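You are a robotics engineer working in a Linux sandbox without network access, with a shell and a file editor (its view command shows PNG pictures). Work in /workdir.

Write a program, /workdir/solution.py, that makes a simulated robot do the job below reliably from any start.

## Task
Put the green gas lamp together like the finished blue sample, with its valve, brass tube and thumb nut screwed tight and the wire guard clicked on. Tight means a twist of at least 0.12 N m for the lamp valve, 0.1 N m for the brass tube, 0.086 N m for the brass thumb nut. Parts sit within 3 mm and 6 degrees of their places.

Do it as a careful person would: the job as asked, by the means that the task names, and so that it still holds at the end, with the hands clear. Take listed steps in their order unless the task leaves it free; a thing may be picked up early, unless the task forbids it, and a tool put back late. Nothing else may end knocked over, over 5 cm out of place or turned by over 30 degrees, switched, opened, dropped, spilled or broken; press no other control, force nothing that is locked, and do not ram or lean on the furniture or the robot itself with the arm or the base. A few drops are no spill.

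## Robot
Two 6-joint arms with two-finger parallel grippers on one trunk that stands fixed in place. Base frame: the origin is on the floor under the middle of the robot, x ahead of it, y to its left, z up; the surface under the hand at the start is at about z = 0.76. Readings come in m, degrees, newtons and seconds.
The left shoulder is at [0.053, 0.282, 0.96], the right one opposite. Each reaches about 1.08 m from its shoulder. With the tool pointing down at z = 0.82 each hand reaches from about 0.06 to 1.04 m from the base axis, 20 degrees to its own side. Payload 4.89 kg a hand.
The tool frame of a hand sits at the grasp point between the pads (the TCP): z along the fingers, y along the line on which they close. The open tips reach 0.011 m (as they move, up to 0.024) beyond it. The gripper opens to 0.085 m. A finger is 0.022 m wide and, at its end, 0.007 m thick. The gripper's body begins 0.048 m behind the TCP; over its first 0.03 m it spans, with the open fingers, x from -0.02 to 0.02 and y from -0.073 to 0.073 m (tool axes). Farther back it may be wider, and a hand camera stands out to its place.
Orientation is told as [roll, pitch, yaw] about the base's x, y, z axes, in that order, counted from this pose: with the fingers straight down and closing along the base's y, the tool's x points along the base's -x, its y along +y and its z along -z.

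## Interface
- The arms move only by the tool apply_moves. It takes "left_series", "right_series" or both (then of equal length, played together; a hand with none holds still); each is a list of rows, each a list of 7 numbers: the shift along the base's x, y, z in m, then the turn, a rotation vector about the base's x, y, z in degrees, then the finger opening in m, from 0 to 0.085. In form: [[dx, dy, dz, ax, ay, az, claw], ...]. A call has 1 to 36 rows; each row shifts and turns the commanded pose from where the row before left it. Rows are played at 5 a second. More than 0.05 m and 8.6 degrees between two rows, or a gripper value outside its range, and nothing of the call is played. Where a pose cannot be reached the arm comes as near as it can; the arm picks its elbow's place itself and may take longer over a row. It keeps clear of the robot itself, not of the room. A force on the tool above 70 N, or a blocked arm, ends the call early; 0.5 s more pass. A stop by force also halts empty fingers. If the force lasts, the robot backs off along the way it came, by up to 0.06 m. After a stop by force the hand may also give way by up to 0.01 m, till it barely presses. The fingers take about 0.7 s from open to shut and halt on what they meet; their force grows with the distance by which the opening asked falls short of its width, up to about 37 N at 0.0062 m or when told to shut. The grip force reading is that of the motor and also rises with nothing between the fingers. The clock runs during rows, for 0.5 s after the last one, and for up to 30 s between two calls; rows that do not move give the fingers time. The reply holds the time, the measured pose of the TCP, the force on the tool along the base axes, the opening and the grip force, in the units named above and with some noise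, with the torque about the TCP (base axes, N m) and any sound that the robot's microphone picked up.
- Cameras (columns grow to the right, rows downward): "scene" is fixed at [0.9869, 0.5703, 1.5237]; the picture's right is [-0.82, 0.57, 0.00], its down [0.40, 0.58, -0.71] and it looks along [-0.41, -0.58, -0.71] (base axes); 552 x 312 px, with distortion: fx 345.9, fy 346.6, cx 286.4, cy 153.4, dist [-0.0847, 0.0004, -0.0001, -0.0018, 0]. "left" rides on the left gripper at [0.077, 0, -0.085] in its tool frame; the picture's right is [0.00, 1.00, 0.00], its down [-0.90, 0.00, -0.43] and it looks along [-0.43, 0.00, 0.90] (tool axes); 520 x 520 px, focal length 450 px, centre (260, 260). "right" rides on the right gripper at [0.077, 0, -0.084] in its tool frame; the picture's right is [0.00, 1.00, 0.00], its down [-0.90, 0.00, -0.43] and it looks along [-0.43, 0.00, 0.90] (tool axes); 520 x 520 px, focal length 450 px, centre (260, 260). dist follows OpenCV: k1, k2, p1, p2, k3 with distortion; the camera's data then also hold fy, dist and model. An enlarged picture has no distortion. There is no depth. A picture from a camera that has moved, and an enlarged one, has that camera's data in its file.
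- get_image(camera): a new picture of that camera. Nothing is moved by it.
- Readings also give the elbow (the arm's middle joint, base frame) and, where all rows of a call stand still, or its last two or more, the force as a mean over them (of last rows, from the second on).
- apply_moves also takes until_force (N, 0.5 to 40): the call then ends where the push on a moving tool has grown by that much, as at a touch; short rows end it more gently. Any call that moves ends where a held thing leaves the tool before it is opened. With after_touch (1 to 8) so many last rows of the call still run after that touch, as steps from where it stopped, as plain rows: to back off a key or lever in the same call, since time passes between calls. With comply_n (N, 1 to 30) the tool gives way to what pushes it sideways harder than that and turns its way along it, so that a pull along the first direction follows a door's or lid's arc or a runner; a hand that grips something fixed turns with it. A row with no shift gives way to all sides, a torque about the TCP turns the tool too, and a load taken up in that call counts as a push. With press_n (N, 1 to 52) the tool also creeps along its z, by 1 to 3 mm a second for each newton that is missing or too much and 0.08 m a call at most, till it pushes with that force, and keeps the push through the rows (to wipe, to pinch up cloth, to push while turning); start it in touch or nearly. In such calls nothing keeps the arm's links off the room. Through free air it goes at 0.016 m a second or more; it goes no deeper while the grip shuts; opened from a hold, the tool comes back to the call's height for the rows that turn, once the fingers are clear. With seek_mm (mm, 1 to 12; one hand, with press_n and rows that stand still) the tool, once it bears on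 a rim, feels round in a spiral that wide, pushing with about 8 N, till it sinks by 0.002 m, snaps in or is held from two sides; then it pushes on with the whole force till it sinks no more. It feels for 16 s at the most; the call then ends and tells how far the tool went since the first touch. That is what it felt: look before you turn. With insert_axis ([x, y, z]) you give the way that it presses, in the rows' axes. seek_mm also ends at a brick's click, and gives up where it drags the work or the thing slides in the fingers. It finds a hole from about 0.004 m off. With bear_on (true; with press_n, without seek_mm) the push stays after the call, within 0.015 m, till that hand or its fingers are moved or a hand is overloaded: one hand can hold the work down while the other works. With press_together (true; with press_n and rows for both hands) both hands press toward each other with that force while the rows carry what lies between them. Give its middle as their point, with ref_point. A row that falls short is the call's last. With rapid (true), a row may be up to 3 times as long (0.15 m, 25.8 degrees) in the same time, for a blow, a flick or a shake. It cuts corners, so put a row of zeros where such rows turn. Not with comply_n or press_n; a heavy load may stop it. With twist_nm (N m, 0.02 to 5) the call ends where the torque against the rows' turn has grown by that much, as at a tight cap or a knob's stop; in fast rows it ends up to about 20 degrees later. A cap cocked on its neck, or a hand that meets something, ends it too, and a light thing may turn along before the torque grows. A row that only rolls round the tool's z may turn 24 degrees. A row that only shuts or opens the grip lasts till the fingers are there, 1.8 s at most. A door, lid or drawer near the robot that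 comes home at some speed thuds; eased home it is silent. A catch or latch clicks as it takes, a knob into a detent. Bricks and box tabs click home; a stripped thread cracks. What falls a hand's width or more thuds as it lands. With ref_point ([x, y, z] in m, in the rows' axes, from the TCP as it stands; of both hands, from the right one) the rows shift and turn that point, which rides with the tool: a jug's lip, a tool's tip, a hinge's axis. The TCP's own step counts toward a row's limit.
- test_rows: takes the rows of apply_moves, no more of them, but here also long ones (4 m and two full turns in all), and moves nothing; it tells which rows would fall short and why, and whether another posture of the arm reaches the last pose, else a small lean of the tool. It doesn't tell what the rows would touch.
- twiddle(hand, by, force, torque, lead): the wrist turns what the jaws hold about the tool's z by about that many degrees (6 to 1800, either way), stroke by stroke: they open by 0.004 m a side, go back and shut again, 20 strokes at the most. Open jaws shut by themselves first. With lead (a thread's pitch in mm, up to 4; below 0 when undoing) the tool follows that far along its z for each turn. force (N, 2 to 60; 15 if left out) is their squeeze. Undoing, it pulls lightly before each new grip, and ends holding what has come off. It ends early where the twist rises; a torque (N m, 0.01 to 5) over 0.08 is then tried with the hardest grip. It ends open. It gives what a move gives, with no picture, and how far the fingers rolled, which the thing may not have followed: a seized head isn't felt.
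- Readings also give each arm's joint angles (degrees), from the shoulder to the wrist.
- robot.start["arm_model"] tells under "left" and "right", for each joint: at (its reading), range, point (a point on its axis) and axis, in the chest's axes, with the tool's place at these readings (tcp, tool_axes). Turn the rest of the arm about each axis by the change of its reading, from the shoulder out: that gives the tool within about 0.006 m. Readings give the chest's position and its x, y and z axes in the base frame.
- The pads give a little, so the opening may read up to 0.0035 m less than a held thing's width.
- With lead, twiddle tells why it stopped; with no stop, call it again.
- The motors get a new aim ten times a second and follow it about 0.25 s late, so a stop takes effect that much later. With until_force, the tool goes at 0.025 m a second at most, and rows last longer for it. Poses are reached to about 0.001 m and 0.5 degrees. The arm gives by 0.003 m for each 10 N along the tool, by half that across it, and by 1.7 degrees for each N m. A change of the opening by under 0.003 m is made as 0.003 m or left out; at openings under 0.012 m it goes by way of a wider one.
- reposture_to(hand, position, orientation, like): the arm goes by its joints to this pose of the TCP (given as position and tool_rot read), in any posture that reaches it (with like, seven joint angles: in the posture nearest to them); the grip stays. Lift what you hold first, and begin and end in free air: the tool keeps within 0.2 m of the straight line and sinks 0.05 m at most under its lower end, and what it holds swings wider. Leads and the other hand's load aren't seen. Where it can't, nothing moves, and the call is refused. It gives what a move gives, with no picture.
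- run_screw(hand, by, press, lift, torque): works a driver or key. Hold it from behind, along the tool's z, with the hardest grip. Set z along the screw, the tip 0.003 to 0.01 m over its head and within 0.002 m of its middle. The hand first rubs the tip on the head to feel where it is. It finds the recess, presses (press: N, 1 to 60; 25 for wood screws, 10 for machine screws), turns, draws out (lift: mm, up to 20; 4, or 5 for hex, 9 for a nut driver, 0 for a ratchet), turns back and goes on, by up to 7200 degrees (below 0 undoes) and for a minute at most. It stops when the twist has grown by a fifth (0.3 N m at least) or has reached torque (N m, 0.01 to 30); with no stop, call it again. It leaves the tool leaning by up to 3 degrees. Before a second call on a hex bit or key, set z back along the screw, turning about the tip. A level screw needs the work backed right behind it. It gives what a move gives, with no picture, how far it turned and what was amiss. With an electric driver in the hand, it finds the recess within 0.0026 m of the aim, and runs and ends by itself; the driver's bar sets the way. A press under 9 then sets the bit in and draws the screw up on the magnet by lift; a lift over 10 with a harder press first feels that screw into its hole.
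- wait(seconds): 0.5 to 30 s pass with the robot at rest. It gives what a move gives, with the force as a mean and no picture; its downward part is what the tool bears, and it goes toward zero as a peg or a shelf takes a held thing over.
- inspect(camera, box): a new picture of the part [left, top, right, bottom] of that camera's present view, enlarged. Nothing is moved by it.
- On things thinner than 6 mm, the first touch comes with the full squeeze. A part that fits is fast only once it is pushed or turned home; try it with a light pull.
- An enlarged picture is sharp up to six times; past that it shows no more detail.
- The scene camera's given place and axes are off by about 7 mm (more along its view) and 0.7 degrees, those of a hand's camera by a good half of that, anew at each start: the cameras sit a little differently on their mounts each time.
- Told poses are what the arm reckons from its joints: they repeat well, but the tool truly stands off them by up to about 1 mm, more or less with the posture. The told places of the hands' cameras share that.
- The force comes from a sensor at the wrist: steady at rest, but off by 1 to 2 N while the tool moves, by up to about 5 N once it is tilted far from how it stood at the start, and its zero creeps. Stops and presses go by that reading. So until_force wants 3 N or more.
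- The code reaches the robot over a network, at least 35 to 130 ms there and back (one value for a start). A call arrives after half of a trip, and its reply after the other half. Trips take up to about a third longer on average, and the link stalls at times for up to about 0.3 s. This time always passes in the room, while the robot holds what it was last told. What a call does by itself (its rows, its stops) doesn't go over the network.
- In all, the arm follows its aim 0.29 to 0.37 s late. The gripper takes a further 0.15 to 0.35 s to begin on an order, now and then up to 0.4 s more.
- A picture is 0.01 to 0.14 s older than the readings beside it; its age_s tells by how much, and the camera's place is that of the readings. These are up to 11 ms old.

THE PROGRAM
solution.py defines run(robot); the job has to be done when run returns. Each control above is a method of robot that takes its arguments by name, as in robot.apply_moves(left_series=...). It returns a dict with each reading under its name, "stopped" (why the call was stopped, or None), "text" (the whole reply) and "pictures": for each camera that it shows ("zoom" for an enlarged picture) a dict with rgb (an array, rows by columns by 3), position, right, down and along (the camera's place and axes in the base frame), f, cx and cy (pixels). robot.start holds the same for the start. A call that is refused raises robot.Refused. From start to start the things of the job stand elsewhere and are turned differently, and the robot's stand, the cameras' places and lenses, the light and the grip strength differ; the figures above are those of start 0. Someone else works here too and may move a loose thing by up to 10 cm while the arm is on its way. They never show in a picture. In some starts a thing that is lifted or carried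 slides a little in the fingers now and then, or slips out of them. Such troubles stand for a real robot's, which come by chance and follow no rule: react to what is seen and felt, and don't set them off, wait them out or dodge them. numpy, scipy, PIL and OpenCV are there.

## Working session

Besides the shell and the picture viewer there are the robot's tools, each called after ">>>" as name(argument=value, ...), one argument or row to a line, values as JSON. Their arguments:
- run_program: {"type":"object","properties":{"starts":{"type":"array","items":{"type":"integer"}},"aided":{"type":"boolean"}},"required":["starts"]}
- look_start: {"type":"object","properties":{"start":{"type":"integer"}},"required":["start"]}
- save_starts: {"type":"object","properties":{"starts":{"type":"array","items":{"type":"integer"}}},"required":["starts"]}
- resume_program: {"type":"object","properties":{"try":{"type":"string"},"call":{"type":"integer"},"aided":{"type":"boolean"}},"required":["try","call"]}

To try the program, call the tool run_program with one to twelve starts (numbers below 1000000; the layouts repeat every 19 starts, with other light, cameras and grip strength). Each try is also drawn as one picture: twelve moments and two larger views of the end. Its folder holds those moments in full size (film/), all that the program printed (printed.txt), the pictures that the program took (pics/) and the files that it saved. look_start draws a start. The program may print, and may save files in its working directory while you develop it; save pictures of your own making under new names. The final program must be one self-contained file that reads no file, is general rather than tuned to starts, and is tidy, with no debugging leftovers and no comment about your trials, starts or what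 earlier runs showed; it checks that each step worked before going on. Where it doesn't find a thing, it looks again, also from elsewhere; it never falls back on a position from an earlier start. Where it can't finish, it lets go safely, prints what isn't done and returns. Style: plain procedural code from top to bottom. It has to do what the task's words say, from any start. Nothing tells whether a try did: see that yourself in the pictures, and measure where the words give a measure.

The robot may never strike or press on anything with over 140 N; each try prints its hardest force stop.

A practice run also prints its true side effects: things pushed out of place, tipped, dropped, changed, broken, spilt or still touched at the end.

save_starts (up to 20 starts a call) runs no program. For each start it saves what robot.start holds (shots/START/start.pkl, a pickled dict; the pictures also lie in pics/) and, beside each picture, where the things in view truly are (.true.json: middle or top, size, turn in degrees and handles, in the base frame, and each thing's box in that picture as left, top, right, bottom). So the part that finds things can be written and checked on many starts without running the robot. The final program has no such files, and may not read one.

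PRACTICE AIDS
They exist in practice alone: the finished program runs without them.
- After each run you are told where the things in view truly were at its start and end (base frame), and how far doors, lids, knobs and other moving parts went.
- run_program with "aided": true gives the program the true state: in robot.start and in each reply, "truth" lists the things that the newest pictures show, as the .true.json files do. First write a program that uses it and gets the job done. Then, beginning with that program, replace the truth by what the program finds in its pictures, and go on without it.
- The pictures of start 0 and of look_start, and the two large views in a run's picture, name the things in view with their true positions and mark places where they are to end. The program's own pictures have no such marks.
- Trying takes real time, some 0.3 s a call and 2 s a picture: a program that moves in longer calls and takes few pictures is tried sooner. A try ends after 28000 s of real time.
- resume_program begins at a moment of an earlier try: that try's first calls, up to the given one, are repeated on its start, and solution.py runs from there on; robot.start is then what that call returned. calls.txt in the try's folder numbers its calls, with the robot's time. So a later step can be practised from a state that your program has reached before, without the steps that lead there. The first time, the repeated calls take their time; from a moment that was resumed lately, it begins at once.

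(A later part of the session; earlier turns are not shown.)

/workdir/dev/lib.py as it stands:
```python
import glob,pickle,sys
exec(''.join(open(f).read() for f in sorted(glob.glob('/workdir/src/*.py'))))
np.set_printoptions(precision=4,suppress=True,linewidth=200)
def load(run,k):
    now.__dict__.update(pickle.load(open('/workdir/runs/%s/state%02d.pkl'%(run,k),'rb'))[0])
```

```bash
cd /workdir && cat src/80_mount*; cat dev/build.py; cat dev/dbg.py
```

```text
# ---------------------------------------------------------------- mounting

# What a part is aimed at, how far over its seat it clears the lamp, and how far over it it first touches (mm).
FITS = dict(valve=("nipple", 7, 4.5), holder=("neck", 9, 0), tube=("neck", 6, 4), burner=("tube", 9, 0),
            mantle=("burner", 10.5, 0), glass=("holder", 70, 0), guard=("holder", 78, 1.6), hood=("boss", 26, 0),
            nut=("stud", 6, 4.8))
# Threads: the lead (mm), the most turn that they take (degrees), the twist asked for and the twist to turn to (N m).
THREADS = dict(valve=(1.65, 1500, 0.12, 0.17), tube=(1.45, 1500, 0.1, 0.145), nut=(0.94, 2400, 0.086, 0.14))
FIRST_TURN, LAST_TURN = 90, 60  # degrees that are kept for starting a thread and for tightening it
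OVER_KNOB = 0.027  # finger tips this high over the valve's foot pass over its knob


def seat_of(name, proud=0.0):
    return now.things["cartridge"][0] + UP * (SEAT[name] + proud), now.things["cartridge"][1]


def aim_at(hand, mark, pose):
    """Measures where the lamp's axis is, by a round piece of it that is near pose."""
    by = (measure(hand, mark, pose, 0.008)[0] - pose[0]) * [1, 1, 0]
    now.things.update({name: shifted(now.things[name], by) for name in now.built})


def best_yaw(hand, poses_for, *without):
    """The tool's axes at which all of poses_for(axes) have the most room beside the lamp."""
    around, options = posts(*now.built, *without), []
    for yaw in range(-180, 180, 10):
        poses = poses_for(tool_axes(yaw))
        rolls = [joints_for(hand, pose)[5] for pose in poses]
        room = min(clearance(hand, pose, width(hand) + SPARE, around) for pose in poses)
        if room > 0.004 and np.ptp(rolls) < 180:
            options.append((min(room, 0.03) - max(strain(hand, pose) for pose in poses) + now.chance.uniform(0, 0.003 * now.setbacks), yaw))
    if not options:
        raise Setback(f"the {hand} hand has no room over the lamp")
    return tool_axes(max(options)[1])


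def screwed(pose, degrees, axis=None):
    """The pose turned clockwise, seen from above, on the spot or about the vertical through the point axis."""
    spin = turn(UP, -degrees)
    return pose[0] if axis is None else axis + spin @ (pose[0] - axis), spin @ pose[1]


def press(hand, force, poses=None, **seek):
    stopped = play(hand, poses or [now.aim[hand]] * 8, press_n=force, **seek)
    now.aim[hand] = tool(hand) if seek else (np.append(now.aim[hand][0][:2], tool(hand)[0][2]), now.aim[hand][1])
    if stopped and not seek:
        raise Setback(f"the {hand} hand was stopped: {stopped}")


def leave_on_lamp(hand, name):
    """Lets go of a part and makes sure by a picture that it sits on the lamp."""
    now.things[name] = seat_of(name, now.proud)
    let_go(hand, 0.05)
    if not shows_at(hand, name, now.things[name]):
        raise Setback(f"the {name} doesn't show in its place on the lamp")


def put_on(name):
    """Sets the part on the lamp; a screw part is given its first turn."""
    hand = fetch(name)
    mark, clear, touch = FITS[name][0], FITS[name][1] * MM, FITS[name][2] * MM
    now.offered, now.proud, now.clicked = name, touch, now.clicked and name != "guard"

    def tool_at(axes, height, aside=0.0):
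        return seat_of(name)[0] + UP * height - axes @ (now.load[hand][1][0] + EX * aside), axes

    def poses_for(axes):
        turned = turn(UP, -FIRST_TURN * (name in THREADS)) @ axes
        return [tool_at(axes, clear + 0.015, 0.055), tool_at(axes, clear + 0.015), tool_at(axes, 0), tool_at(turned, 0)]

    def height_over_seat():
        return tool(hand)[0][2] - tool_at(axes, 0)[0][2]

    axes = best_yaw(hand, poses_for)
    look = poses_for(axes)[0]
    while -1 < clearance(hand, look, width(hand), posts(), now.load[hand]) < 0.002 and look[0][2] < 1.15:
        look = shifted(look, UP * 0.004)
    travel(hand, look)
    aim_at(hand, mark, seat_of(mark))
    if not check_hold(hand) or tilt_of(now.load[hand][1]) < 177:
        raise Setback(f"the {name} sits askew in the fingers")
    beside, over = poses_for(axes)[:2]
    glide(hand, line(now.aim[hand], beside, 0.02) + line(beside, over, 0.02) + [over] + line(over, tool_at(axes, clear + 0.005), 0.01))
    touched = feel(hand, tool_at(axes, touch - 0.008), 4, 0.0015)
    most = touch + (1.3 if name in THREADS else 3) * MM
    if height_over_seat() > most:
        check_hold(hand)
    if touched and most < height_over_seat() < clear + 0.002:
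        press(hand, 6, seek_mm=2)
        press(hand, 1)
    if not (touched and holds(hand)) or height_over_seat() > most:
        raise Setback(f"the {name} stopped {height_over_seat() / MM:.1f} mm over its seat")
    if name in THREADS:
        start, axis = now.aim[hand], compose(now.aim[hand], now.load[hand][1])[0]
        press(hand, 5, [screwed(start, angle, axis) for angle in np.linspace(0, FIRST_TURN, 13)[1:]])
        press(hand, 1, [now.aim[hand]] * 4)
    leave_on_lamp(hand, name)
    now.built.append(name)


def go_over_lamp(name, tips):
    """Brings a hand to look at a part on the lamp. Gives the hand, and the tool's place over the
    part's foot and its axes when the finger tips are that far over the foot."""
    size = TOP_GRIPS[name][0] * MM
    hand, over = min(SIDE, key=lambda hand: now.parked[hand]), UP * (tips + tip_length(size))
    now.things[name] = seat_of(name, now.proud)

    def poses_for(axes):
        at = now.things[name][0] + over, axes
        return [shifted(backed(at, 0.05), -axes[:, 0] * 0.055), backed(at, 0.05), at, screwed(at, 50), screwed(at, -50)]

    axes = best_yaw(hand, poses_for, name)
    travel(hand, poses_for(axes)[0], size + SPARE)
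    return hand, over, axes


def is_on_lamp(name):
    """Looks whether a part that was brought to the lamp has stayed in its place there."""
    elsewhere = now.things.get(name)
    try:
        hand, _, _ = go_over_lamp(name, TOP_GRIPS[name][1] * MM)
        found = measure(hand, ROUND.get(name, name), now.things[name], 0.008)
        if shows_at(hand, name, found):
            return True
    except Setback:
        pass
    del now.things[name]
    if elsewhere is not None:
        now.things[name] = elsewhere
    return False


def reach_round(name, tips):
    """Brings open fingers round a part on the lamp, with the tool on the lamp's axis; gives the hand."""
    hand, over, axes = go_over_lamp(name, tips)
    aim_at(hand, ROUND.get(name, name), now.things[name])
    come_to(hand, name, (now.things[name][0] + over, axes), 0.05)
    return hand


def free_turn(hand, way):
    """How many degrees the tool can turn from where it is: clockwise if way is 1, else the other way."""
    around, roll = posts(*now.built), joints_for(hand, now.aim[hand])[5]
    for degrees in range(10, 360, 10):
        pose = screwed(now.aim[hand], way * degrees)
        if abs(joints_for(hand, pose)[5] - roll) > degrees + 5 or clearance(hand, pose, width(hand), around) < 0.004:
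            return degrees - 10


def turn_tight(hand, aimed, zero):
    """Turns on in small steps till the wrist holds the twist aimed at, or hardly any. Gives the most
    that it held as a mean over three steps."""
    twists, held = [], 0.0
    while held < aimed and len(twists) < (LAST_TURN // 4 - 1 if max(twists + [0]) > 0.07 else 5):
        press(hand, 5, [screwed(now.aim[hand], 4)] * 5)
        twists.append(now.reading[hand + "_torque"][2] - zero)
        held = max(held, sum(twists[-3:]) / 3)
    press(hand, 1, [now.aim[hand]] * 4)
    return held


def tighten(name):
    """Screws a part down in strokes, slowly near its seat, since a stop at speed turns back and loosens
    the threads below. Wherever the twist rises, it tries whether the part gets tight."""
    lead, turn_left, asked, aimed = THREADS[name]
    size, tips = TOP_GRIPS[name][0] * MM, OVER_KNOB if name == "valve" else TOP_GRIPS[name][1] * MM
    hand = reach_round(name, tips)
    back, ahead = free_turn(hand, -1), free_turn(hand, 1)
    axes, stroke = screwed(now.aim[hand], -back)[1], back + ahead - LAST_TURN
    zeros, twists = [], [0.0]

    def tool_at(degrees):
        proud = max(now.proud - lead * MM * degrees / 360, 0)
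        return screwed((seat_of(name, proud)[0] + UP * (tips + tip_length(size)), axes), degrees)

    while twists[-1] < aimed and min(twists[-2:]) < asked + 0.015:
        if turn_left < 0 or len(twists) > 8:
            raise Setback(f"the {name} turns on without getting tight")
        set_claw(hand, size + SPARE)
        zeros.append(now.reading[hand + "_torque"][2])
        play(hand, [screwed(now.aim[hand], -angle) for angle in np.linspace(0, back, int(abs(back) / 22) + 2)[1:]])
        move(hand, tool_at(0))
        zeros.append(now.reading[hand + "_torque"][2])
        grip(hand, name, size)
        angles = [2]
        while angles[-1] < stroke:
            far_from_seat = now.proud > lead * MM * (angles[-1] + 110) / 360
            angles.append(min(angles[-1] + (7.5 if far_from_seat else 2.5), stroke))
        if play(hand, [tool_at(angle) for angle in angles], twist_nm=min(0.04 + 0.02 * len(twists), 0.1)):
            twists.append(turn_tight(hand, aimed, np.mean(zeros[-6:])))
        back = (turn_between(tool(hand)[1], axes)[2] + 10) % 360 - 10
        turn_left, now.proud = turn_left - back, max(now.proud - lead * MM * back / 360, 0)
    now.proud = 0.0
    leave_on_lamp(hand, name)


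def click_on(name):
    """Presses the guard down by the lamp's topmost part, harder and harder till it clicks; if no click
    is heard, a light pull tells."""
    hand = reach_round(name, TOP_GRIPS[name][1] * MM)
    grip(hand, name, TOP_GRIPS[name][0] * MM)
    for force in (12, 22, 32, 42, 52):
        if not now.clicked:
            press(hand, force)
    press(hand, 1)
    now.clicked = now.clicked or feel(hand, shifted(now.aim[hand], UP * 0.006), 3, 0.0004)
    press(hand, 1, [now.aim[hand]] * 4)
    if not now.clicked:
        raise Setback("the guard didn't click")
    if name == "guard":
        now.proud = 0.0
    leave_on_lamp(hand, name)


def mount(name):
    if gap(now.things["cartridge"][0], now.spot) > 0.015 and len(now.built) == 1:
        bring_cartridge()
    if name not in now.built and name == now.offered and is_on_lamp(name):
        now.built.append(name)
    if name not in now.built:
        put_on(name)
    if "guard" in now.built and not now.clicked:
        click_on(name)
    if name in THREADS:
        tighten(name)
"""build.py plain | dbg [stop=K] | resume RUNDIR K [stop=K]"""
import sys,glob,pickle,base64,py_compile,os
os.chdir('/workdir'); s=''.join(open(f).read() for f in sorted(glob.glob('src/*.py'))); a=sys.argv[1:]
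if a[0]!='plain':
    s+=open('dev/dbg.py').read()
    if a[0]=='resume':
        st,calls=pickle.load(open('%s/state%02d.pkl'%(a[1],int(a[2])),'rb'))
        s+='DBG.skip=%s; DBG.calls=%d; DBG.state=%r\n'%(a[2],calls,base64.b64encode(pickle.dumps(st)).decode()); print('resume at call',calls)
    for x in a:
        if x.startswith('stop='): s+='DBG.%s\n'%x
        if x.startswith('extra='): s+=open(x[6:]).read()
open('solution.py','w').write(s); py_compile.compile('solution.py',doraise=True); print(len(s.split('\n')),'lines')
import symtable,builtins
_t=symtable.symtable(s,'s','exec'); _g={x.get_name() for x in _t.get_symbols() if x.is_assigned() or x.is_imported() or x.is_namespace()}; _used=set()
def walk(t):
    for x in t.get_symbols():
        if x.is_global() and x.is_referenced():
            _used.add(x.get_name())
            if x.get_name() not in _g and not hasattr(builtins,x.get_name()): print('UNDEFINED',x.get_name(),'in',t.get_name())
    for c in t.get_children(): walk(c)
walk(_t)
if a[0]=='plain': print('unused',_g-_used-{'run'})


# ---- DEBUG
import sys, pickle, base64, time as _time, traceback
np.set_printoptions(precision=4,suppress=True,linewidth=200)
DBG=SimpleNamespace(calls=0,shot=0,step=0,truth={},f=None,skip=0,stop=None,state=None,t0=_time.time())
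NAMES={'green gas cartridge':'cartridge','glass holder':'holder','clay burner':'burner','gas mantle':'mantle','lamp glass':'glass','green lamp hood':'hood','lamp valve':'valve','brass tube':'tube','wire guard':'guard','brass thumb nut':'nut','finished blue gas lamp':'sample'}
def log(*a):
    if DBG.f is None: DBG.f=open('log.txt','w')
    print('[%3d %6.1f]'%(DBG.calls,now.reading['t']),*a,file=DBG.f,flush=True)
class Proxy:
    def __init__(s,r): s.r=r; s.start=r.start; s.Refused=r.Refused
    def __getattr__(s,k):
        def f(**a):
            DBG.calls+=1; r=getattr(s.r,k)(**a)
            for t in r.get('truth') or []: DBG.truth[NAMES.get(t['name'],t['name'])]=t
            if k in('apply_moves','twiddle'):
                ex=[l for l in r['text'].split('\n') if l and not l.startswith(('left','right','chest','t:'))]
                h=a.get('hand') or ('left' if 'left_series' in a else 'right')
                if ex or 'press_n' in a or 'twist_nm' in a: log('    ',k,h[0],{q:v for q,v in a.items() if 'series' not in q and q!='hand'},r[h+'_position'],'yaw',r[h+'_tool_rot'][2],'F',r[h+'_ft_force'],'T',r[h+'_torque'],'w',r[h+'_grip_width'],' / '.join(ex).replace('the force on the tool changed by as much as was asked','TOUCH')[:(60 if 'as was asked' in r['text'] and 'heard' not in r['text'] else 400)])
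            if k=='wait': log('     wait',r['left_torque'][2],r['right_torque'][2])
            return r
        return f
def overlay(view,name,pose):
    DBG.shot+=1
    img=view['rgb'][:,:,::-1].copy()
    for p in edges_in(view,name,pose)[1]: cv2.circle(img,tuple(np.round(p*4).astype(int)),4,(0,255,255),-1,cv2.LINE_AA,2)
    for k in ('fingers','screened'):
        cs,_=cv2.findContours(view[k].astype(np.uint8),cv2.RETR_LIST,cv2.CHAIN_APPROX_SIMPLE); cv2.drawContours(img,cs,-1,(255,0,255),1)
    cv2.imwrite('o%03d_%s.jpg'%(DBG.shot,name),img)
_refine=refine; DBG.fits=[]
def refine(views,name,pose,*a,**k):
    p,m=_refine(views,name,pose,*a,**k)
    if 'hues' not in views[0]: DBG.fits.append((views[0],name,p,m))
    return p,m
def _looks(fn):
    g=globals()[fn]
    def w(h,name,pose,*a):
        DBG.fits=[]; r='-'; t0=_time.process_time()
        try: r=g(h,name,pose,*a); return r
        finally:
            if DBG.fits:
                q,DBG.fits=DBG.fits,[]; v,n,p,m=max(q,key=lambda e:e[3]); overlay(v,n,p); t=DBG.truth.get(n)
                log('   o%03d %s %s'%(DBG.shot,fn,n),r if fn=='shows_at' else '',p[0],'d',((middle_of(n,p)-middle_of(n,pose))*1000).round(1),turn_between(pose[1],p[1]).round(0),'m',' '.join('%.2f'%e[3] for e in q)[:40],'cpu %.1f'%(_time.process_time()-t0),('true %s tilt %s'%(t['centre'],t['tilt'])) if t else '')
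    globals()[fn]=w
for _f in ('measure','shows_at','sighting'): _looks(_f)
def _trace(fn,fmt,after=None):
    g=globals()[fn]
    def w(*a,**k):
        if fmt: log(' ',fn,fmt(*a,**k))
        r=g(*a,**k)
        if after: log(' ',fn,'->',after(r,*a,**k))
        return r
    w.__name__=fn; globals()[fn]=w
_pp=lambda p:'%s tilt %.0f head %.0f'%(p[0].round(3),tilt_of(p),np.degrees(np.arctan2(p[1][1,2 if is_lying(p) else 0],p[1][0,2 if is_lying(p) else 0])))
_trace('pick',lambda h,n,g:'%s %s %s lean %.0f'%(h,n,_pp(now.things[n]),180-tilt_of(tool_for(now.things[n],g[1]))),lambda r,h,n,g:'%s w %.1f'%(r,width(h)*1000))
_trace('push',lambda h,n,a,b:'%s %s %s by %s lean %.0f'%(h,n,_pp(now.things[n]),((b[0]-a[0])*1000).round(),180-tilt_of(a)),lambda r,h,n,a,b:_pp(now.things[n]) if n in now.things else 'lost')
_trace('set_down',lambda h,p:_pp(p))
_ch=check_hold
def check_hold(h):
    a=now.load[h][1]; DBG.fits=[]
    try: r=_ch(h)
    finally: q,DBG.fits=DBG.fits,[]
    b=now.load[h][1]; v,n,p,m=next((e for e in q if np.allclose(compose(tool(h),b)[0],e[2][0])),max(q,key=lambda e:e[3])); overlay(v,n,p); t=DBG.truth.get(n)
    log('  o%03d check_hold'%DBG.shot,n,r,'m',np.round([e[3] for e in q],2),'moved',((b[0]-a[0])*1000).round(1),'rot',turn_between(a[1],b[1]).round(1),'held',(b[0]*1000).round(1),'fit',p[0],('true %s tilt %s'%(t['centre'],t['tilt'])) if t else ''); return r
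_trace('choose_spot',None,lambda r:'%s from %s blocking %s'%(r,now.things['cartridge'][0],in_the_way(r)))
_trace('touch_table',None,lambda r,h:'%s rise %.2f'%(h,now.rise[h]*1000))
_trace('calibrate',None,lambda r,h:'%s %s %s'%(h,(now.mount[h][0]*1000).round(2),Rotation.from_matrix(now.mount[h][1]).as_rotvec(degrees=True).round(2)))
_yaws=lambda *a:' '.join('%s %s'%(n,DBG.truth[n]['yaw']) for n in now.built if n in DBG.truth)
_trace('turn_tight',None,lambda r,h,a,z:'%.3f zero %.3f proud %.1f'%(r,z,now.proud*1000)); _trace('is_on_lamp',None,lambda r,n:r); _trace('tighten',lambda n:n+' '+_yaws(),_yaws); _trace('put_on',lambda n:n); _trace('empty_hands',lambda:'')
_sv=side_views
def side_views():
    v=_sv(); DBG.nv=getattr(DBG,'nv',0)+1
    pickle.dump(([{k:x[k] for k in x if k!='image'} for x in v],{k:x for k,x in now.__dict__.items() if k not in('robot','reading')},DBG.truth.get('mantle')),open('side%d.pkl'%DBG.nv,'wb'))
    for i,x in enumerate(v): cv2.imwrite('side%d_%d.jpg'%(DBG.nv,i),x['rgb'][:,:,::-1])
    return v
_ma=match_at; DBG.ms=[]
def match_at(*a):
    r=_ma(*a); DBG.ms.append(r); return r
_lm=lean_of_mantle
def lean_of_mantle():
    DBG.ms=[]; r='-'; t0=_time.process_time()
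    try: r=_lm(); return r
    finally: log('  lean_of_mantle',r,'cpu %.0f'%(_time.process_time()-t0),np.round(DBG.ms[:2],2),' '.join('%.0f'%(50*(a+b)) for a,b in zip(DBG.ms[2::2],DBG.ms[3::2])),'true',(DBG.truth.get('mantle') or {}).get('centre'),(DBG.truth.get('mantle') or {}).get('tilt'))
_trace('rock_lamp',lambda t,d:'%s %s %s'%(t,d,_yaws()),lambda *a:_yaws())
_feel=feel
def feel(hand,pose,force,step=0.002):
    r=_feel(hand,pose,force,step); log('    feel',r,'left',((tool(hand)[0]-pose[0])*1000).round(2)); return r
_locate=locate
def locate(views,wanted):
    th=_locate(views,wanted); DBG.ns=getattr(DBG,'ns',0)+1
    for i,v in enumerate(views): cv2.imwrite('s%d_%d.jpg'%(DBG.ns,i),v['rgb'][:,:,::-1])
    pickle.dump(([{k:v[k] for k in ('at','axes','f','centre','rgb','tool','opening')}|dict(fingers=v['fingers']>0) for v in views],wanted,list(now.built),dict(DBG.truth)),open('survey%d.pkl'%DBG.ns,'wb'))
    log('  table',np.array(now.table),' | '.join('%s %s%s'%(n,(middle_of(n,p)[:2]*1000).round().astype(int),' L'*int(is_lying(p))+(' err %.0f'%(gap(middle_of(n,p),DBG.truth[n]['centre'])*1000) if n in DBG.truth and n in ORDER else '')) for n,p in th.items()))
    return th
_lsq=least_squares
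def least_squares(f,x,**k):
    r=_lsq(f,x,**k); DBG.res=r.fun[6:].reshape(-1,3)/[1,1,.04]; DBG.x=r.x; return r
_trace('calibrate',None,lambda r,h:'shift %s rot %s res %s depth %s'%((DBG.x[:3]*1000).round(1),np.degrees(DBG.x[3:6]).round(2),np.abs(DBG.res[:,:2]).mean(0).round(2),DBG.res[:,2].round(1)))
_persist=persist
def persist(step,*a):
    DBG.step+=1
    if DBG.step<DBG.skip: return
    if DBG.step==DBG.skip:
        now.__dict__.update(pickle.loads(base64.b64decode(DBG.state)))
    pickle.dump(({k:v for k,v in now.__dict__.items() if k not in('robot','reading')},DBG.calls),open('state%02d.pkl'%DBG.step,'wb'))
    if DBG.stop and DBG.step>=DBG.stop: raise Setback('debug stop')
    log('STEP',DBG.step,step.__name__,a,'real %.0f'%(_time.time()-DBG.t0)); return _persist(step,*a)
_print=print
def print(*a,**k):
    _print(*a,**k)
    if 'file' not in k:
        if sys.exc_info()[0] not in (None,Setback): log(traceback.format_exc())
        log('PRINT',*a); pickle.dump(({k:v for k,v in now.__dict__.items() if k not in('robot','reading')},DBG.calls),open('state%d.pkl'%(1000+DBG.calls),'wb'))
_run=run
def run(robot):
    try:
        _run(Proxy(robot))
        if DBG.truth:
            old=dict(DBG.truth); DBG.truth.clear(); now.robot.get_image(camera='scene'); c=np.array(DBG.truth.get('holder',old['holder'])['centre'])
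            log('FINAL',' | '.join('%s%s %s t%s'%(n,'' if n in DBG.truth else '(old)',np.round((np.array(t['centre'])-c)*1000).astype(int),t['tilt']) for n,t in (old|DBG.truth).items() if n in ORDER))
    finally: log('END real %.0f'%(_time.time()-DBG.t0))
_begin=begin
def begin(robot):
    if not DBG.skip: return _begin(robot)
    now.robot=robot; now.__dict__.update(pickle.loads(base64.b64decode(DBG.state))); now.reading=robot.r.wait(seconds=0.5)
_fc=fit_closely
def fit_closely(v,n,p,r):
    q=_fc(v,n,p,r)
    if r==0.012: overlay(v,n,q[0]); log('   o%03d look_closer'%DBG.shot,n,_pp(p),'->',_pp(q[0]),'m %.2f'%q[1],'true',(DBG.truth.get(n) or {}).get('centre'))
    return q
```

```bash
cd /workdir && cat dev/cover.py | head -50; timeout 500 python3 dev/cover.py runs/057_start107 15 valve 20 lying any 2>&1 | tail -25; python3 dev/build.py dbg; rm -rf /tmp/src_058; cp -r src /tmp/src_058
```

```text
"""cover.py RUN K name [n] [lying|standing|inv] [lamp|sample|any] : random rests; can the planner get the part standing & handy?"""
exec(open('/workdir/dev/lib.py').read())
import time
a_=sys.argv[1:]+[None]*3; run,k,name=a_[0],int(a_[1]),a_[2]; n=int(a_[3] or 40); mode=a_[4] or 'lying'; where=a_[5] or 'lamp'
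rng=np.random.default_rng(1); load(run,k); base=dict(now.things); lamp=base['sample' if where=='sample' else 'cartridge'][0]; ok=0; t0=time.time(); bad=[]; moves=[]; npush=0
ways_=[w for w in rests(name) if (is_lying(w) if mode=='lying' else tilt_of(w)>160 if mode=='inv' else tilt_of(w)<20)]
done=0; L=[]
def pick(h,p,g): now.cur=p; return True
def set_down(h,t):
    p=now.cur; L.append('m' if p==name else 'n')
    now.things[p]=(middle_of(p,t)*[1,1,0]+UP*TABLE,np.eye(3)) if 20<tilt_of(t)<80 else t
def push(h,p,s,e):
    L.append('P'); by=(e[0]-s[0]); now.things[p]=shifted(now.things[p],by-unit(by)*.01)
while done<n:
    now.things=dict(base); w=ways_[rng.integers(len(ways_))]; a=rng.uniform(0,360); r=rng.uniform(.065,.3 if where=='any' else .14)
    R=turn(UP,rng.uniform(0,360)); pose=(R@w[0]+(lamp+heading(a)*r)*[1,1,0],R@w[1])
    if room_beside(posts_of(name,pose),posts(name))<0.0 or inset(middle_of(name,pose))<0.015: continue
    done+=1; now.things[name]=pose; L.clear()
    try: fetch(name); ok+=1; moves.append(''.join(L) or '-')
    except Setback as e: bad.append((round(r*1000),round(a),round(np.degrees(np.arctan2(pose[1][1,2],pose[1][0,2]))-a)%360,round(1000*min(gap(middle_of(name,pose),shoulder(h)) for h in SIDE)),''.join(L)))
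import collections
print(run,name,mode,where,ok,'/',n,dict(collections.Counter(moves)),'%.1fs each'%((time.time()-t0)/n)); print(' (r,angle,rel heading,reach,did)',sorted(bad))
Traceback (most recent call last):
  File "/workdir/dev/cover.py", line 5, in <module>
    rng=np.random.default_rng(1); load(run,k); base=dict(now.things); lamp=base['sample' if where=='sample' else 'cartridge'][0]; ok=0; t0=time.time(); bad=[]; moves=[]; npush=0
                                  ~~~~^^^^^^^
  File "<string>", line 5, in load
FileNotFoundError: [Errno 2] No such file or directory: '/workdir/runs/runs/057_start107/state15.pkl'
2082 lines
```

```bash
cd /workdir && timeout 550 python3 dev/cover.py 057_start107 15 valve 20 lying any 2>&1 | tail -25
```

```text
057_start107 valve lying any 19 / 20 {'mm': 8, 'nmm': 1, 'm': 10} 2.9s each
 (r,angle,rel heading,reach,did) [(214, 312, 299, 843, 'P')]
```

>>> run_program(
  starts=[102,107,108,113,114,115,116,117,118,119,120,121],
  aided=true,
)

```text
start 102: the program ran to its end; ended at 814 s after 218 calls; force stops 0; side effects: none; picture: runs/058_start102/film.png
truly, at the start (base frame, m): green gas cartridge middle [0.835, -0.058, 0.811], turned -108.0 degrees; glass holder middle [0.676, 0.138, 0.767], turned -83.0 degrees; clay burner middle [0.752, -0.278, 0.77], turned 150.0 degrees; gas mantle middle [0.627, -0.355, 0.776], turned -125.0 degrees; lamp glass middle [0.665, 0.274, 0.799], turned 54.0 degrees; green lamp hood middle [0.831, 0.124, 0.771], turned 89.0 degrees; lamp valve middle [0.654, 0.03, 0.774], turned 64.0 degrees; brass tube middle [0.668, -0.079, 0.768], turned -5.0 degrees; wire guard middle [0.778, 0.273, 0.786], turned -118.0 degrees; brass thumb nut middle [0.647, -0.13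, 0.766], turned -69.0 degrees; finished blue gas lamp middle [0.86, -0.29, 0.887], turned -90.0 degrees; dial middle [0.92, 0.32, 0.808], turned to 0.0 degrees (shut 0.0, open 355.0)
truly, at the end (base frame, m): green gas cartridge middle [0.835, -0.058, 0.811], turned -108.0 degrees; glass holder middle [0.676, 0.138, 0.767], turned -83.0 degrees; clay burner middle [0.752, -0.278, 0.77], turned 150.0 degrees; gas mantle middle [0.627, -0.355, 0.776], turned -125.0 degrees; lamp glass middle [0.665, 0.274, 0.799], turned 54.0 degrees; green lamp hood middle [0.831, 0.124, 0.771], turned 89.0 degrees; lamp valve middle [0.646, 0.031, 0.774], turned 73.0 degrees; brass tube middle [0.668, -0.079, 0.768], turned -5.0 degrees; wire guard middle [0.778, 0.273, 0.786], turned -118.0 degrees; brass thumb nut middle [0.647, -0.13, 0.766], turned -69.0 degrees
truly, parts that move: dial turns from 0 (shut) to 355 (open) degrees: 0 at the start, 0 to 0 on the way, 0 at the end
Setback: the fingers met something on their way to the valve.
Setback: the fingers met something on their way to the valve.
Setback: the fingers met something on their way to the valve.
Setback: the fingers met something on their way to the valve.
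Setback: the fingers met something on their way to the valve.
Setback: the fingers met something on their way to the valve.
Giving up: too many setbacks.
Not done: valve, holder, tube, burner, mantle, glass, guard, hood, nut.

start 107: the program ran to its end; ended at 1556 s after 546 calls; force stops 0; side effects: none; picture: runs/058_start107/film.png
truly, at the start (base frame, m): green gas cartridge middle [0.715, -0.04, 0.811], turned 84.0 degrees; glass holder middle [0.662, 0.252, 0.767], turned 45.0 degrees; clay burner middle [0.654, -0.377, 0.77], turned 53.0 degrees; gas mantle middle [0.829, -0.048, 0.776], turned -119.0 degrees; lamp glass middle [0.84, 0.123, 0.799], turned 19.0 degrees; green lamp hood middle [0.672, 0.136, 0.771], turned -77.0 degrees; lamp valve middle [0.721, -0.299, 0.774], turned 145.0 degrees; brass tube middle [0.656, -0.191, 0.768], turned 126.0 degrees; wire guard middle [0.804, 0.263, 0.786], turned 60.0 degrees; brass thumb nut middle [0.721, -0.191, 0.766], turned -53.0 degrees; finished blue gas lamp middle [0.86, -0.29, 0.887], turned -90.0 degrees; pepper mill middle [1.02, -0.25, 0.85], turned 90.0 degrees
truly, at the end (base frame, m): green gas cartridge middle [0.716, -0.04, 0.811], turned 84.0 degrees; glass holder middle [0.731, -0.042, 0.898], turned 65.0 degrees; clay burner middle [0.731, -0.042, 0.93], turned 87.0 degrees; gas mantle middle [0.731, -0.042, 0.946], turned 91.0 degrees; lamp glass middle [0.731, -0.042, 0.932], turned 83.0 degrees; green lamp hood middle [0.731, -0.042, 0.991], turned -18.0 degrees; lamp valve middle [0.735, -0.037, 0.878], turned 140.0 degrees; brass tube middle [0.73, -0.042, 0.911], turned -88.0 degrees; wire guard middle [0.731, -0.042, 0.95], turned 127.0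 degrees; brass thumb nut middle [0.731, -0.042, 1.008], turned 180.0 degrees
truly, parts that move: dial turns from 0 (shut) to 355 (open) degrees: 0 at the start, 0 to 0 on the way, 0 at the end
Setback: the fingers met something on their way to the valve.
Setback: the tube has slipped out of the fingers.
Setback: the guard doesn't show where it was.
The lamp is put together.

start 108: the program ran to its end; ended at 1921 s after 570 calls; force stops 0; side effects: wj guard on the floor; picture: runs/058_start108/film.png
truly, at the start (base frame, m): green gas cartridge middle [0.795, -0.004, 0.811], turned -82.0 degrees; glass holder middle [0.615, 0.111, 0.767], turned -109.0 degrees; clay burner middle [0.743, -0.152, 0.77], turned -50.0 degrees; gas mantle middle [0.679, -0.104, 0.776], turned 153.0 degrees; lamp glass middle [0.866, 0.142, 0.799], turned -79.0 degrees; green lamp hood middle [0.757, 0.168, 0.771], turned -86.0 degrees; lamp valve middle [0.674, -0.385, 0.774], turned -60.0 degrees; brass tube middle [0.652, 0.008, 0.768], turned -164.0 degrees; wire guard middle [0.658, 0.289, 0.786], turned -107.0 degrees; brass thumb nut middle [0.645, -0.158, 0.766], turned -163.0 degrees; dial middle [0.92, 0.32, 0.808], turned to 0.0 degrees (shut 0.0, open 355.0); finished blue gas lamp middle [0.86, -0.29, 0.887], turned -90.0 degrees; kitchen timer middle [0.92, 0.32, 0.777], turned -110.0 degrees
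truly, at the end (base frame, m): green gas cartridge middle [0.775, 0.002, 0.811], turned -83.0 degrees; glass holder middle [0.761, 0.001, 0.898], turned -69.0 degrees; clay burner middle [0.76, 0.001, 0.93], turned -107.0 degrees; gas mantle middle [0.76, 0.001, 0.946], turned 88.0 degrees; lamp glass middle [0.761, 0.001, 0.932], turned -4.0 degrees; green lamp hood middle [0.757, 0.168, 0.771], turned -86.0 degrees; brass tube middle [0.76, 0.0, 0.911], turned -74.0 degrees; wire guard middle [-0.13, 1.204, 0.026], turned -26.0 degrees; brass thumb nut middle [0.645, -0.158, 0.766], turned -163.0 degrees
truly, parts that move: dial turns from 0 (shut) to 355 (open) degrees: 0 at the start, 0 to 0 on the way, 0 at the end
Setback: the valve has slipped out of the fingers.
Setback: the guard has slipped out of the fingers.
Setback: the guard isn't found.
Setback: the guard isn't found.
Setback: the guard isn't found.
Setback: the guard isn't found.
Setback: the guard isn't found.
Giving up: too many setbacks.
Not done: guard, hood, nut.

start 113: the program ran to its end; ended at 1681 s after 650 calls; force stops 0; side effects: none; picture: runs/058_start113/film.png
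truly, at the start (base frame, m): green gas cartridge middle [0.927, -0.165, 0.811], turned -95.0 degrees; glass holder middle [0.866, 0.201, 0.767], turned 13.0 degrees; clay burner middle [0.838, -0.388, 0.77], turned 109.0 degrees; gas mantle middle [0.716, -0.291, 0.776], turned 51.0 degrees; lamp glass middle [0.728, -0.009, 0.799], turned -98.0 degrees; green lamp hood middle [0.951, 0.067, 0.771], turned 37.0 degrees; lamp valve middle [0.8, -0.212, 0.774], turned -111.0 degrees; brass tube middle [0.769, -0.097, 0.768], turned 54.0 degrees; wire guard middle [0.84, 0.009, 0.786], turned -8.0 degrees; brass thumb nut middle [0.777, -0.332, 0.766], turned 30.0 degrees
truly, at the end (base frame, m): green gas cartridge middle [0.757, -0.014, 0.811], turned 176.0 degrees; glass holder middle [0.758, 0.001, 0.898], turned -14.0 degrees; clay burner middle [0.758, 0.0, 0.93], turned 68.0 degrees; gas mantle middle [0.758, 0.001, 0.946], turned -58.0 degrees; lamp glass middle [0.759, 0.001, 0.932], turned 5.0 degrees; green lamp hood middle [0.758, 0.001, 0.991], turned 110.0 degrees; lamp valve middle [0.752, 0.004, 0.878], turned -125.0 degrees; brass tube middle [0.758, 0.001, 0.911], turned 39.0 degrees; wire guard middle [0.758, 0.0, 0.95], turned 148.0 degrees; brass thumb nut middle [0.758, 0.0, 1.008], turned -101.0 degrees
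truly, parts that move: dial turns from 0 (shut) to 355 (open) degrees: 0 at the start, 0 to 0 on the way, 0 at the end
Setback: the glass doesn't show where it was.
Setback: the nut has slipped out of the fingers.
Setback: the nut doesn't show where it was.
Setback: the nut has slipped out of the fingers.
The lamp is put together.

start 114: the program ran to its end; ended at 1523 s after 560 calls; force stops 0; side effects: none; picture: runs/058_start114/film.png
truly, at the start (base frame, m): green gas cartridge middle [0.842, 0.012, 0.811], turned 178.0 degrees; glass holder middle [0.653, 0.234, 0.767], turned -90.0 degrees; clay burner middle [0.632, -0.292, 0.77], turned -97.0 degrees; gas mantle middle [0.704, -0.155, 0.776], turned -31.0 degrees; lamp glass middle [0.764, 0.315, 0.799], turned -119.0 degrees; green lamp hood middle [0.665, -0.021, 0.771], turned -115.0 degrees; lamp valve middle [0.748, -0.246, 0.774], turned -83.0 degrees; brass tube middle [0.679, -0.218, 0.768], turned 172.0 degrees; wire guard middle [0.677, 0.117, 0.786], turned 82.0 degrees; brass thumb nut middle [0.751, -0.129, 0.766], turned 2.0 degrees; finished blue gas lamp middle [0.86, -0.19, 0.887], turned -90.0 degrees
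truly, at the end (base frame, m): green gas cartridge middle [0.743, 0.005, 0.811], turned 163.0 degrees; glass holder middle [0.748, 0.02, 0.898], turned -119.0 degrees; clay burner middle [0.748, 0.02, 0.93], turned -140.0 degrees; gas mantle middle [0.748, 0.02, 0.946], turned -85.0 degrees; lamp glass middle [0.748, 0.019, 0.932], turned -72.0 degrees; green lamp hood middle [0.748, 0.02, 0.991], turned 146.0 degrees; lamp valve middle [0.741, 0.021, 0.878], turned -105.0 degrees; brass tube middle [0.748, 0.02, 0.911], turned -34.0 degrees; wire guard middle [0.748, 0.02, 0.95], turned -117.0 degrees; brass thumb nut middle [0.748, 0.02, 1.008], turned -20.0 degrees
truly, parts that move: dial turns from 0 (shut) to 355 (open) degrees: 0 at the start, 0 to 0 on the way, 0 at the end
Setback: the valve sits askew in the fingers.
Setback: the valve has slipped out of the fingers.
The lamp is put together.

start 115: the program ran to its end; ended at 1104 s after 341 calls; force stops 0; side effects: none; picture: runs/058_start115/film.png
truly, at the start (base frame, m): green gas cartridge middle [0.927, -0.041, 0.811], turned 11.0 degrees; glass holder middle [0.95, 0.222, 0.767], turned 66.0 degrees; clay burner middle [0.742, -0.208, 0.77], turned 72.0 degrees; gas mantle middle [0.737, -0.055, 0.776], turned -141.0 degrees; lamp glass middle [0.77, 0.211, 0.799], turned -23.0 degrees; green lamp hood middle [0.774, 0.088, 0.771], turned -176.0 degrees; lamp valve middle [0.78, -0.283, 0.774], turned 59.0 degrees; brass tube middle [0.715, 0.007, 0.768], turned 132.0 degrees; wire guard middle [0.746, 0.327, 0.786], turned 138.0 degrees; brass thumb nut middle [0.655, 0.021, 0.766], turned -6.0 degrees
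truly, at the end (base frame, m): green gas cartridge middle [0.748, -0.005, 0.811], turned 11.0 degrees; glass holder middle [0.95, 0.222, 0.767], turned 66.0 degrees; clay burner middle [0.742, -0.208, 0.77], turned 72.0 degrees; gas mantle middle [0.824, 0.131, 0.776], turned -111.0 degrees; lamp glass middle [0.77, 0.211, 0.799], turned -23.0 degrees; green lamp hood middle [0.711, 0.119, 0.771], turned 178.0 degrees; lamp valve middle [0.799, -0.388, 0.774], turned 66.0 degrees; brass tube middle [0.705, -0.351, 0.777], turned -61.0 degrees; wire guard middle [0.746, 0.327, 0.786], turned 138.0 degrees; brass thumb nut middle [0.674, 0.22, 0.766], turned 24.0 degrees
truly, parts that move: dial turns from 0 (shut) to 355 (open) degrees: 0 at the start, 0 to 0 on the way, 0 at the end
Setback: the left camera's pictures of the hood don't agree.
Setback: the fingers met something on their way to the valve.
Setback: the fingers met something on their way to the valve.
Setback: the fingers met something on their way to the valve.
Setback: the fingers met something on their way to the valve.
Setback: the fingers met something on their way to the valve.
Setback: the fingers met something on their way to the valve.
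Giving up: too many setbacks.
Not done: valve, holder, tube, burner, mantle, glass, guard, hood, nut.

start 116: the program ran to its end; ended at 1286 s after 493 calls; force stops 0; side effects: none; picture: runs/058_start116/film.png
truly, at the start (base frame, m): green gas cartridge middle [0.87, -0.02, 0.811], turned -98.0 degrees; glass holder middle [0.708, 0.082, 0.767], turned 38.0 degrees; clay burner middle [0.773, -0.367, 0.77], turned -55.0 degrees; gas mantle middle [0.944, -0.142, 0.776], turned 34.0 degrees; lamp glass middle [0.688, 0.224, 0.799], turned 80.0 degrees; green lamp hood middle [0.867, 0.152, 0.771], turned -69.0 degrees; lamp valve middle [0.74, -0.07, 0.774], turned -27.0 degrees; brass tube middle [0.73, -0.296, 0.768], turned -161.0 degrees; wire guard middle [0.848, 0.302, 0.786], turned 63.0 degrees; brass thumb nut middle [0.675, -0.107, 0.766], turned 170.0 degrees; finished blue gas lamp middle [0.91, -0.29, 0.887], turned -90.0 degrees
truly, at the end (base frame, m): green gas cartridge middle [0.774, -0.003, 0.811], turned -98.0 degrees; glass holder middle [0.76, -0.001, 0.898], turned 90.0 degrees; clay burner middle [0.759, -0.001, 0.93], turned -93.0 degrees; gas mantle middle [0.759, -0.001, 0.946], turned -14.0 degrees; lamp glass middle [0.76, -0.001, 0.932], turned 138.0 degrees; green lamp hood middle [0.759, 0.0, 0.991], turned 4.0 degrees; lamp valve middle [0.754, -0.004, 0.878], turned -65.0 degrees; brass tube middle [0.759, -0.001, 0.911], turned -46.0 degrees; wire guard middle [0.76, -0.001, 0.95], turned 149.0 degrees; brass thumb nut middle [0.76, -0.001, 1.008], turned 121.0 degrees
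truly, parts that move: dial turns from 0 (shut) to 355 (open) degrees: 0 at the start, 0 to 0 on the way, 0 at the end
The lamp is put together.

start 117: the program ran to its end; ended at 1157 s after 452 calls; force stops 0; side effects: none; picture: runs/058_start117/film.png
truly, at the start (base frame, m): green gas cartridge middle [0.792, -0.06, 0.811], turned 159.0 degrees; glass holder middle [0.67, 0.163, 0.767], turned -29.0 degrees; clay burner middle [0.755, -0.237, 0.77], turned 39.0 degrees; gas mantle middle [0.637, -0.162, 0.776], turned 150.0 degrees; lamp glass middle [0.765, 0.173, 0.799], turned 0.0 degrees; green lamp hood middle [0.895, 0.137, 0.771], turned -110.0 degrees; lamp valve middle [0.694, -0.397, 0.774], turned -97.0 degrees; brass tube middle [0.661, -0.262, 0.768], turned 119.0 degrees; wire guard middle [0.755, 0.291, 0.786], turned -119.0 degrees; brass thumb nut middle [0.624, -0.084, 0.766], turned 154.0 degrees; finished blue gas lamp middle [0.86, -0.29, 0.887], turned -90.0 degrees
truly, at the end (base frame, m): green gas cartridge middle [0.744, -0.034, 0.811], turned 159.0 degrees; glass holder middle [0.749, -0.02, 0.898], turned 11.0 degrees; clay burner middle [0.749, -0.02, 0.93], turned 75.0 degrees; gas mantle middle [0.749, -0.021, 0.946], turned 154.0 degrees; lamp glass middle [0.75, -0.021, 0.932], turned 74.0 degrees; green lamp hood middle [0.749, -0.02, 0.991], turned -36.0 degrees; lamp valve middle [0.746, -0.026, 0.878], turned -26.0 degrees; brass tube middle [0.749, -0.02, 0.911], turned -22.0 degrees; wire guard middle [0.749, -0.02, 0.95], turned 119.0 degrees; brass thumb nut middle [0.749, -0.02, 1.008], turned 109.0 degrees
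truly, parts that move: dial turns from 0 (shut) to 355 (open) degrees: 0 at the start, 0 to 0 on the way, 0 at the end
The lamp is put together.

start 118: the program ran to its end; ended at 794 s after 223 calls; force stops 0; side effects: none; picture: runs/058_start118/film.png
truly, at the start (base frame, m): green gas cartridge middle [0.848, -0.075, 0.811], turned 101.0 degrees; glass holder middle [0.659, 0.084, 0.767], turned 94.0 degrees; clay burner middle [0.693, -0.159, 0.77], turned 87.0 degrees; gas mantle middle [0.74, -0.314, 0.776], turned -141.0 degrees; lamp glass middle [0.702, 0.268, 0.799], turned 67.0 degrees; green lamp hood middle [0.814, 0.12, 0.771], turned -19.0 degrees; lamp valve middle [0.691, -0.248, 0.774], turned 45.0 degrees; brass tube middle [0.68, -0.332, 0.768], turned -101.0 degrees; wire guard middle [0.816, 0.257, 0.786], turned -38.0 degrees; brass thumb nut middle [0.676, -0.408, 0.766], turned -43.0 degrees; finished blue gas lamp middle [0.86, -0.29, 0.887], turned -90.0 degrees; pepper mill middle [1.02, -0.25, 0.85], turned 90.0 degrees
truly, at the end (base frame, m): green gas cartridge middle [0.735, -0.022, 0.811], turned 100.0 degrees; glass holder middle [0.659, 0.084, 0.767], turned 94.0 degrees; clay burner middle [0.693, -0.159, 0.77], turned 87.0 degrees; gas mantle middle [0.74, -0.314, 0.776], turned -141.0 degrees; lamp glass middle [0.702, 0.268, 0.799], turned 67.0 degrees; green lamp hood middle [0.814, 0.12, 0.771], turned -19.0 degrees; lamp valve middle [0.69, -0.248, 0.774], turned 47.0 degrees; brass tube middle [0.68, -0.332, 0.768], turned -101.0 degrees; wire guard middle [0.816, 0.257, 0.786], turned -38.0 degrees; brass thumb nut middle [0.676, -0.408, 0.766], turned -43.0 degrees
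truly, parts that move: dial turns from 0 (shut) to 355 (open) degrees: 0 at the start, 0 to 0 on the way, 0 at the end
Setback: the fingers met something on their way to the valve.
Setback: the fingers met something on their way to the valve.
Setback: the fingers met something on their way to the valve.
Setback: the fingers met something on their way to the valve.
Setback: the fingers met something on their way to the valve.
Setback: the fingers met something on their way to the valve.
Giving up: too many setbacks.
Not done: valve, holder, tube, burner, mantle, glass, guard, hood, nut.

start 119: the program ran to its end; ended at 793 s after 210 calls; force stops 0; side effects: none; picture: runs/058_start119/film.png
truly, at the start (base frame, m): green gas cartridge middle [0.755, -0.02, 0.811], turned -90.0 degrees; glass holder middle [0.647, 0.115, 0.767], turned -92.0 degrees; clay burner middle [0.628, -0.325, 0.77], turned 167.0 degrees; gas mantle middle [0.627, -0.092, 0.776], turned 33.0 degrees; lamp glass middle [0.719, 0.254, 0.799], turned 81.0 degrees; green lamp hood middle [0.75, 0.149, 0.771], turned 1.0 degrees; lamp valve middle [0.631, 0.023, 0.774], turned 64.0 degrees; brass tube middle [0.757, -0.164, 0.768], turned 51.0 degrees; wire guard middle [0.873, 0.192, 0.786], turned 67.0 degrees; brass thumb nut middle [0.718, -0.24, 0.766], turned -71.0 degrees; dial middle [0.92, 0.32, 0.808], turned to 0.0 degrees (shut 0.0, open 355.0)
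truly, at the end (base frame, m): green gas cartridge middle [0.755, -0.02, 0.811], turned -90.0 degrees; glass holder middle [0.647, 0.115, 0.767], turned -92.0 degrees; clay burner middle [0.628, -0.325, 0.77], turned 167.0 degrees; gas mantle middle [0.627, -0.092, 0.776], turned 33.0 degrees; lamp glass middle [0.719, 0.254, 0.799], turned 81.0 degrees; green lamp hood middle [0.75, 0.149, 0.771], turned 1.0 degrees; lamp valve middle [0.631, 0.022, 0.774], turned 64.0 degrees; brass tube middle [0.757, -0.164, 0.768], turned 51.0 degrees; wire guard middle [0.873, 0.192, 0.786], turned 67.0 degrees; brass thumb nut middle [0.718, -0.24, 0.766], turned -71.0 degrees
truly, parts that move: dial turns from 0 (shut) to 355 (open) degrees: 0 at the start, 0 to 0 on the way, 0 at the end
Setback: the fingers met something on their way to the valve.
Setback: the fingers met something on their way to the valve.
Setback: the fingers met something on their way to the valve.
Setback: the fingers met something on their way to the valve.
Setback: the fingers met something on their way to the valve.
Setback: the fingers met something on their way to the valve.
Giving up: too many setbacks.
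Not done: valve, holder, tube, burner, mantle, glass, guard, hood, nut.

start 120: the program ran to its end; ended at 1514 s after 560 calls; force stops 0; side effects: none; picture: runs/058_start120/film.png
truly, at the start (base frame, m): green gas cartridge middle [0.868, -0.043, 0.811], turned -18.0 degrees; glass holder middle [0.689, 0.109, 0.767], turned 41.0 degrees; clay burner middle [0.806, -0.249, 0.77], turned 43.0 degrees; gas mantle middle [0.679, -0.04, 0.776], turned 135.0 degrees; lamp glass middle [0.676, 0.235, 0.799], turned 170.0 degrees; green lamp hood middle [0.914, 0.131, 0.771], turned -174.0 degrees; lamp valve middle [0.773, -0.187, 0.774], turned -63.0 degrees; brass tube middle [0.871, -0.187, 0.768], turned -48.0 degrees; wire guard middle [0.781, 0.266, 0.786], turned 138.0 degrees; brass thumb nut middle [0.7, -0.138, 0.766], turned 179.0 degrees; finished blue gas lamp middle [0.91, -0.34, 0.887], turned -90.0 degrees; dial middle [0.97, 0.27, 0.808], turned to 0.0 degrees (shut 0.0, open 355.0)
truly, at the end (base frame, m): green gas cartridge middle [0.754, -0.005, 0.811], turned -19.0 degrees; glass holder middle [0.749, -0.02, 0.898], turned 80.0 degrees; clay burner middle [0.749, -0.019, 0.93], turned 55.0 degrees; gas mantle middle [0.749, -0.018, 0.946], turned 111.0 degrees; lamp glass middle [0.749, -0.021, 0.932], turned -145.0 degrees; green lamp hood middle [0.75, -0.02, 0.991], turned -99.0 degrees; lamp valve middle [0.743, -0.022, 0.878], turned -65.0 degrees; brass tube middle [0.749, -0.019, 0.911], turned -68.0 degrees; wire guard middle [0.749, -0.02, 0.95], turned 119.0 degrees; brass thumb nut middle [0.749, -0.02, 1.008], turned 122.0 degrees
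truly, parts that move: dial turns from 0 (shut) to 355 (open) degrees: 0 at the start, 0 to 0 on the way, 0 at the end
Setback: the fingers met something on their way to the valve.
Setback: the glass has slipped out of the fingers.
The lamp is put together.

start 121: the program ran to its end; ended at 774 s after 207 calls; force stops 0; side effects: none; picture: runs/058_start121/film.png
truly, at the start (base frame, m): green gas cartridge middle [0.835, -0.058, 0.811], turned -108.0 degrees; glass holder middle [0.676, 0.138, 0.767], turned -83.0 degrees; clay burner middle [0.752, -0.278, 0.77], turned 150.0 degrees; gas mantle middle [0.627, -0.355, 0.776], turned -125.0 degrees; lamp glass middle [0.665, 0.274, 0.799], turned 54.0 degrees; green lamp hood middle [0.831, 0.124, 0.771], turned 89.0 degrees; lamp valve middle [0.654, 0.03, 0.774], turned 64.0 degrees; brass tube middle [0.668, -0.079, 0.768], turned -5.0 degrees; wire guard middle [0.778, 0.273, 0.786], turned -118.0 degrees; brass thumb nut middle [0.647, -0.13, 0.766], turned -69.0 degrees; finished blue gas lamp middle [0.86, -0.29, 0.887], turned -90.0 degrees
truly, at the end (base frame, m): green gas cartridge middle [0.835, -0.058, 0.811], turned -108.0 degrees; glass holder middle [0.676, 0.138, 0.767], turned -83.0 degrees; clay burner middle [0.752, -0.278, 0.77], turned 150.0 degrees; gas mantle middle [0.627, -0.355, 0.776], turned -125.0 degrees; lamp glass middle [0.665, 0.274, 0.799], turned 54.0 degrees; green lamp hood middle [0.831, 0.124, 0.771], turned 89.0 degrees; lamp valve middle [0.65, 0.032, 0.774], turned 69.0 degrees; brass tube middle [0.668, -0.079, 0.768], turned -5.0 degrees; wire guard middle [0.778, 0.273, 0.786], turned -118.0 degrees; brass thumb nut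 middle [0.647, -0.13, 0.766], turned -69.0 degrees
truly, parts that move: dial turns from 0 (shut) to 355 (open) degrees: 0 at the start, 0 to 0 on the way, 0 at the end
Setback: the fingers met something on their way to the valve.
Setback: the fingers met something on their way to the valve.
Setback: the fingers met something on their way to the valve.
Setback: the fingers met something on their way to the valve.
Setback: the fingers met something on their way to the valve.
Setback: the fingers met something on their way to the valve.
Giving up: too many setbacks.
Not done: valve, holder, tube, burner, mantle, glass, guard, hood, nut.
```

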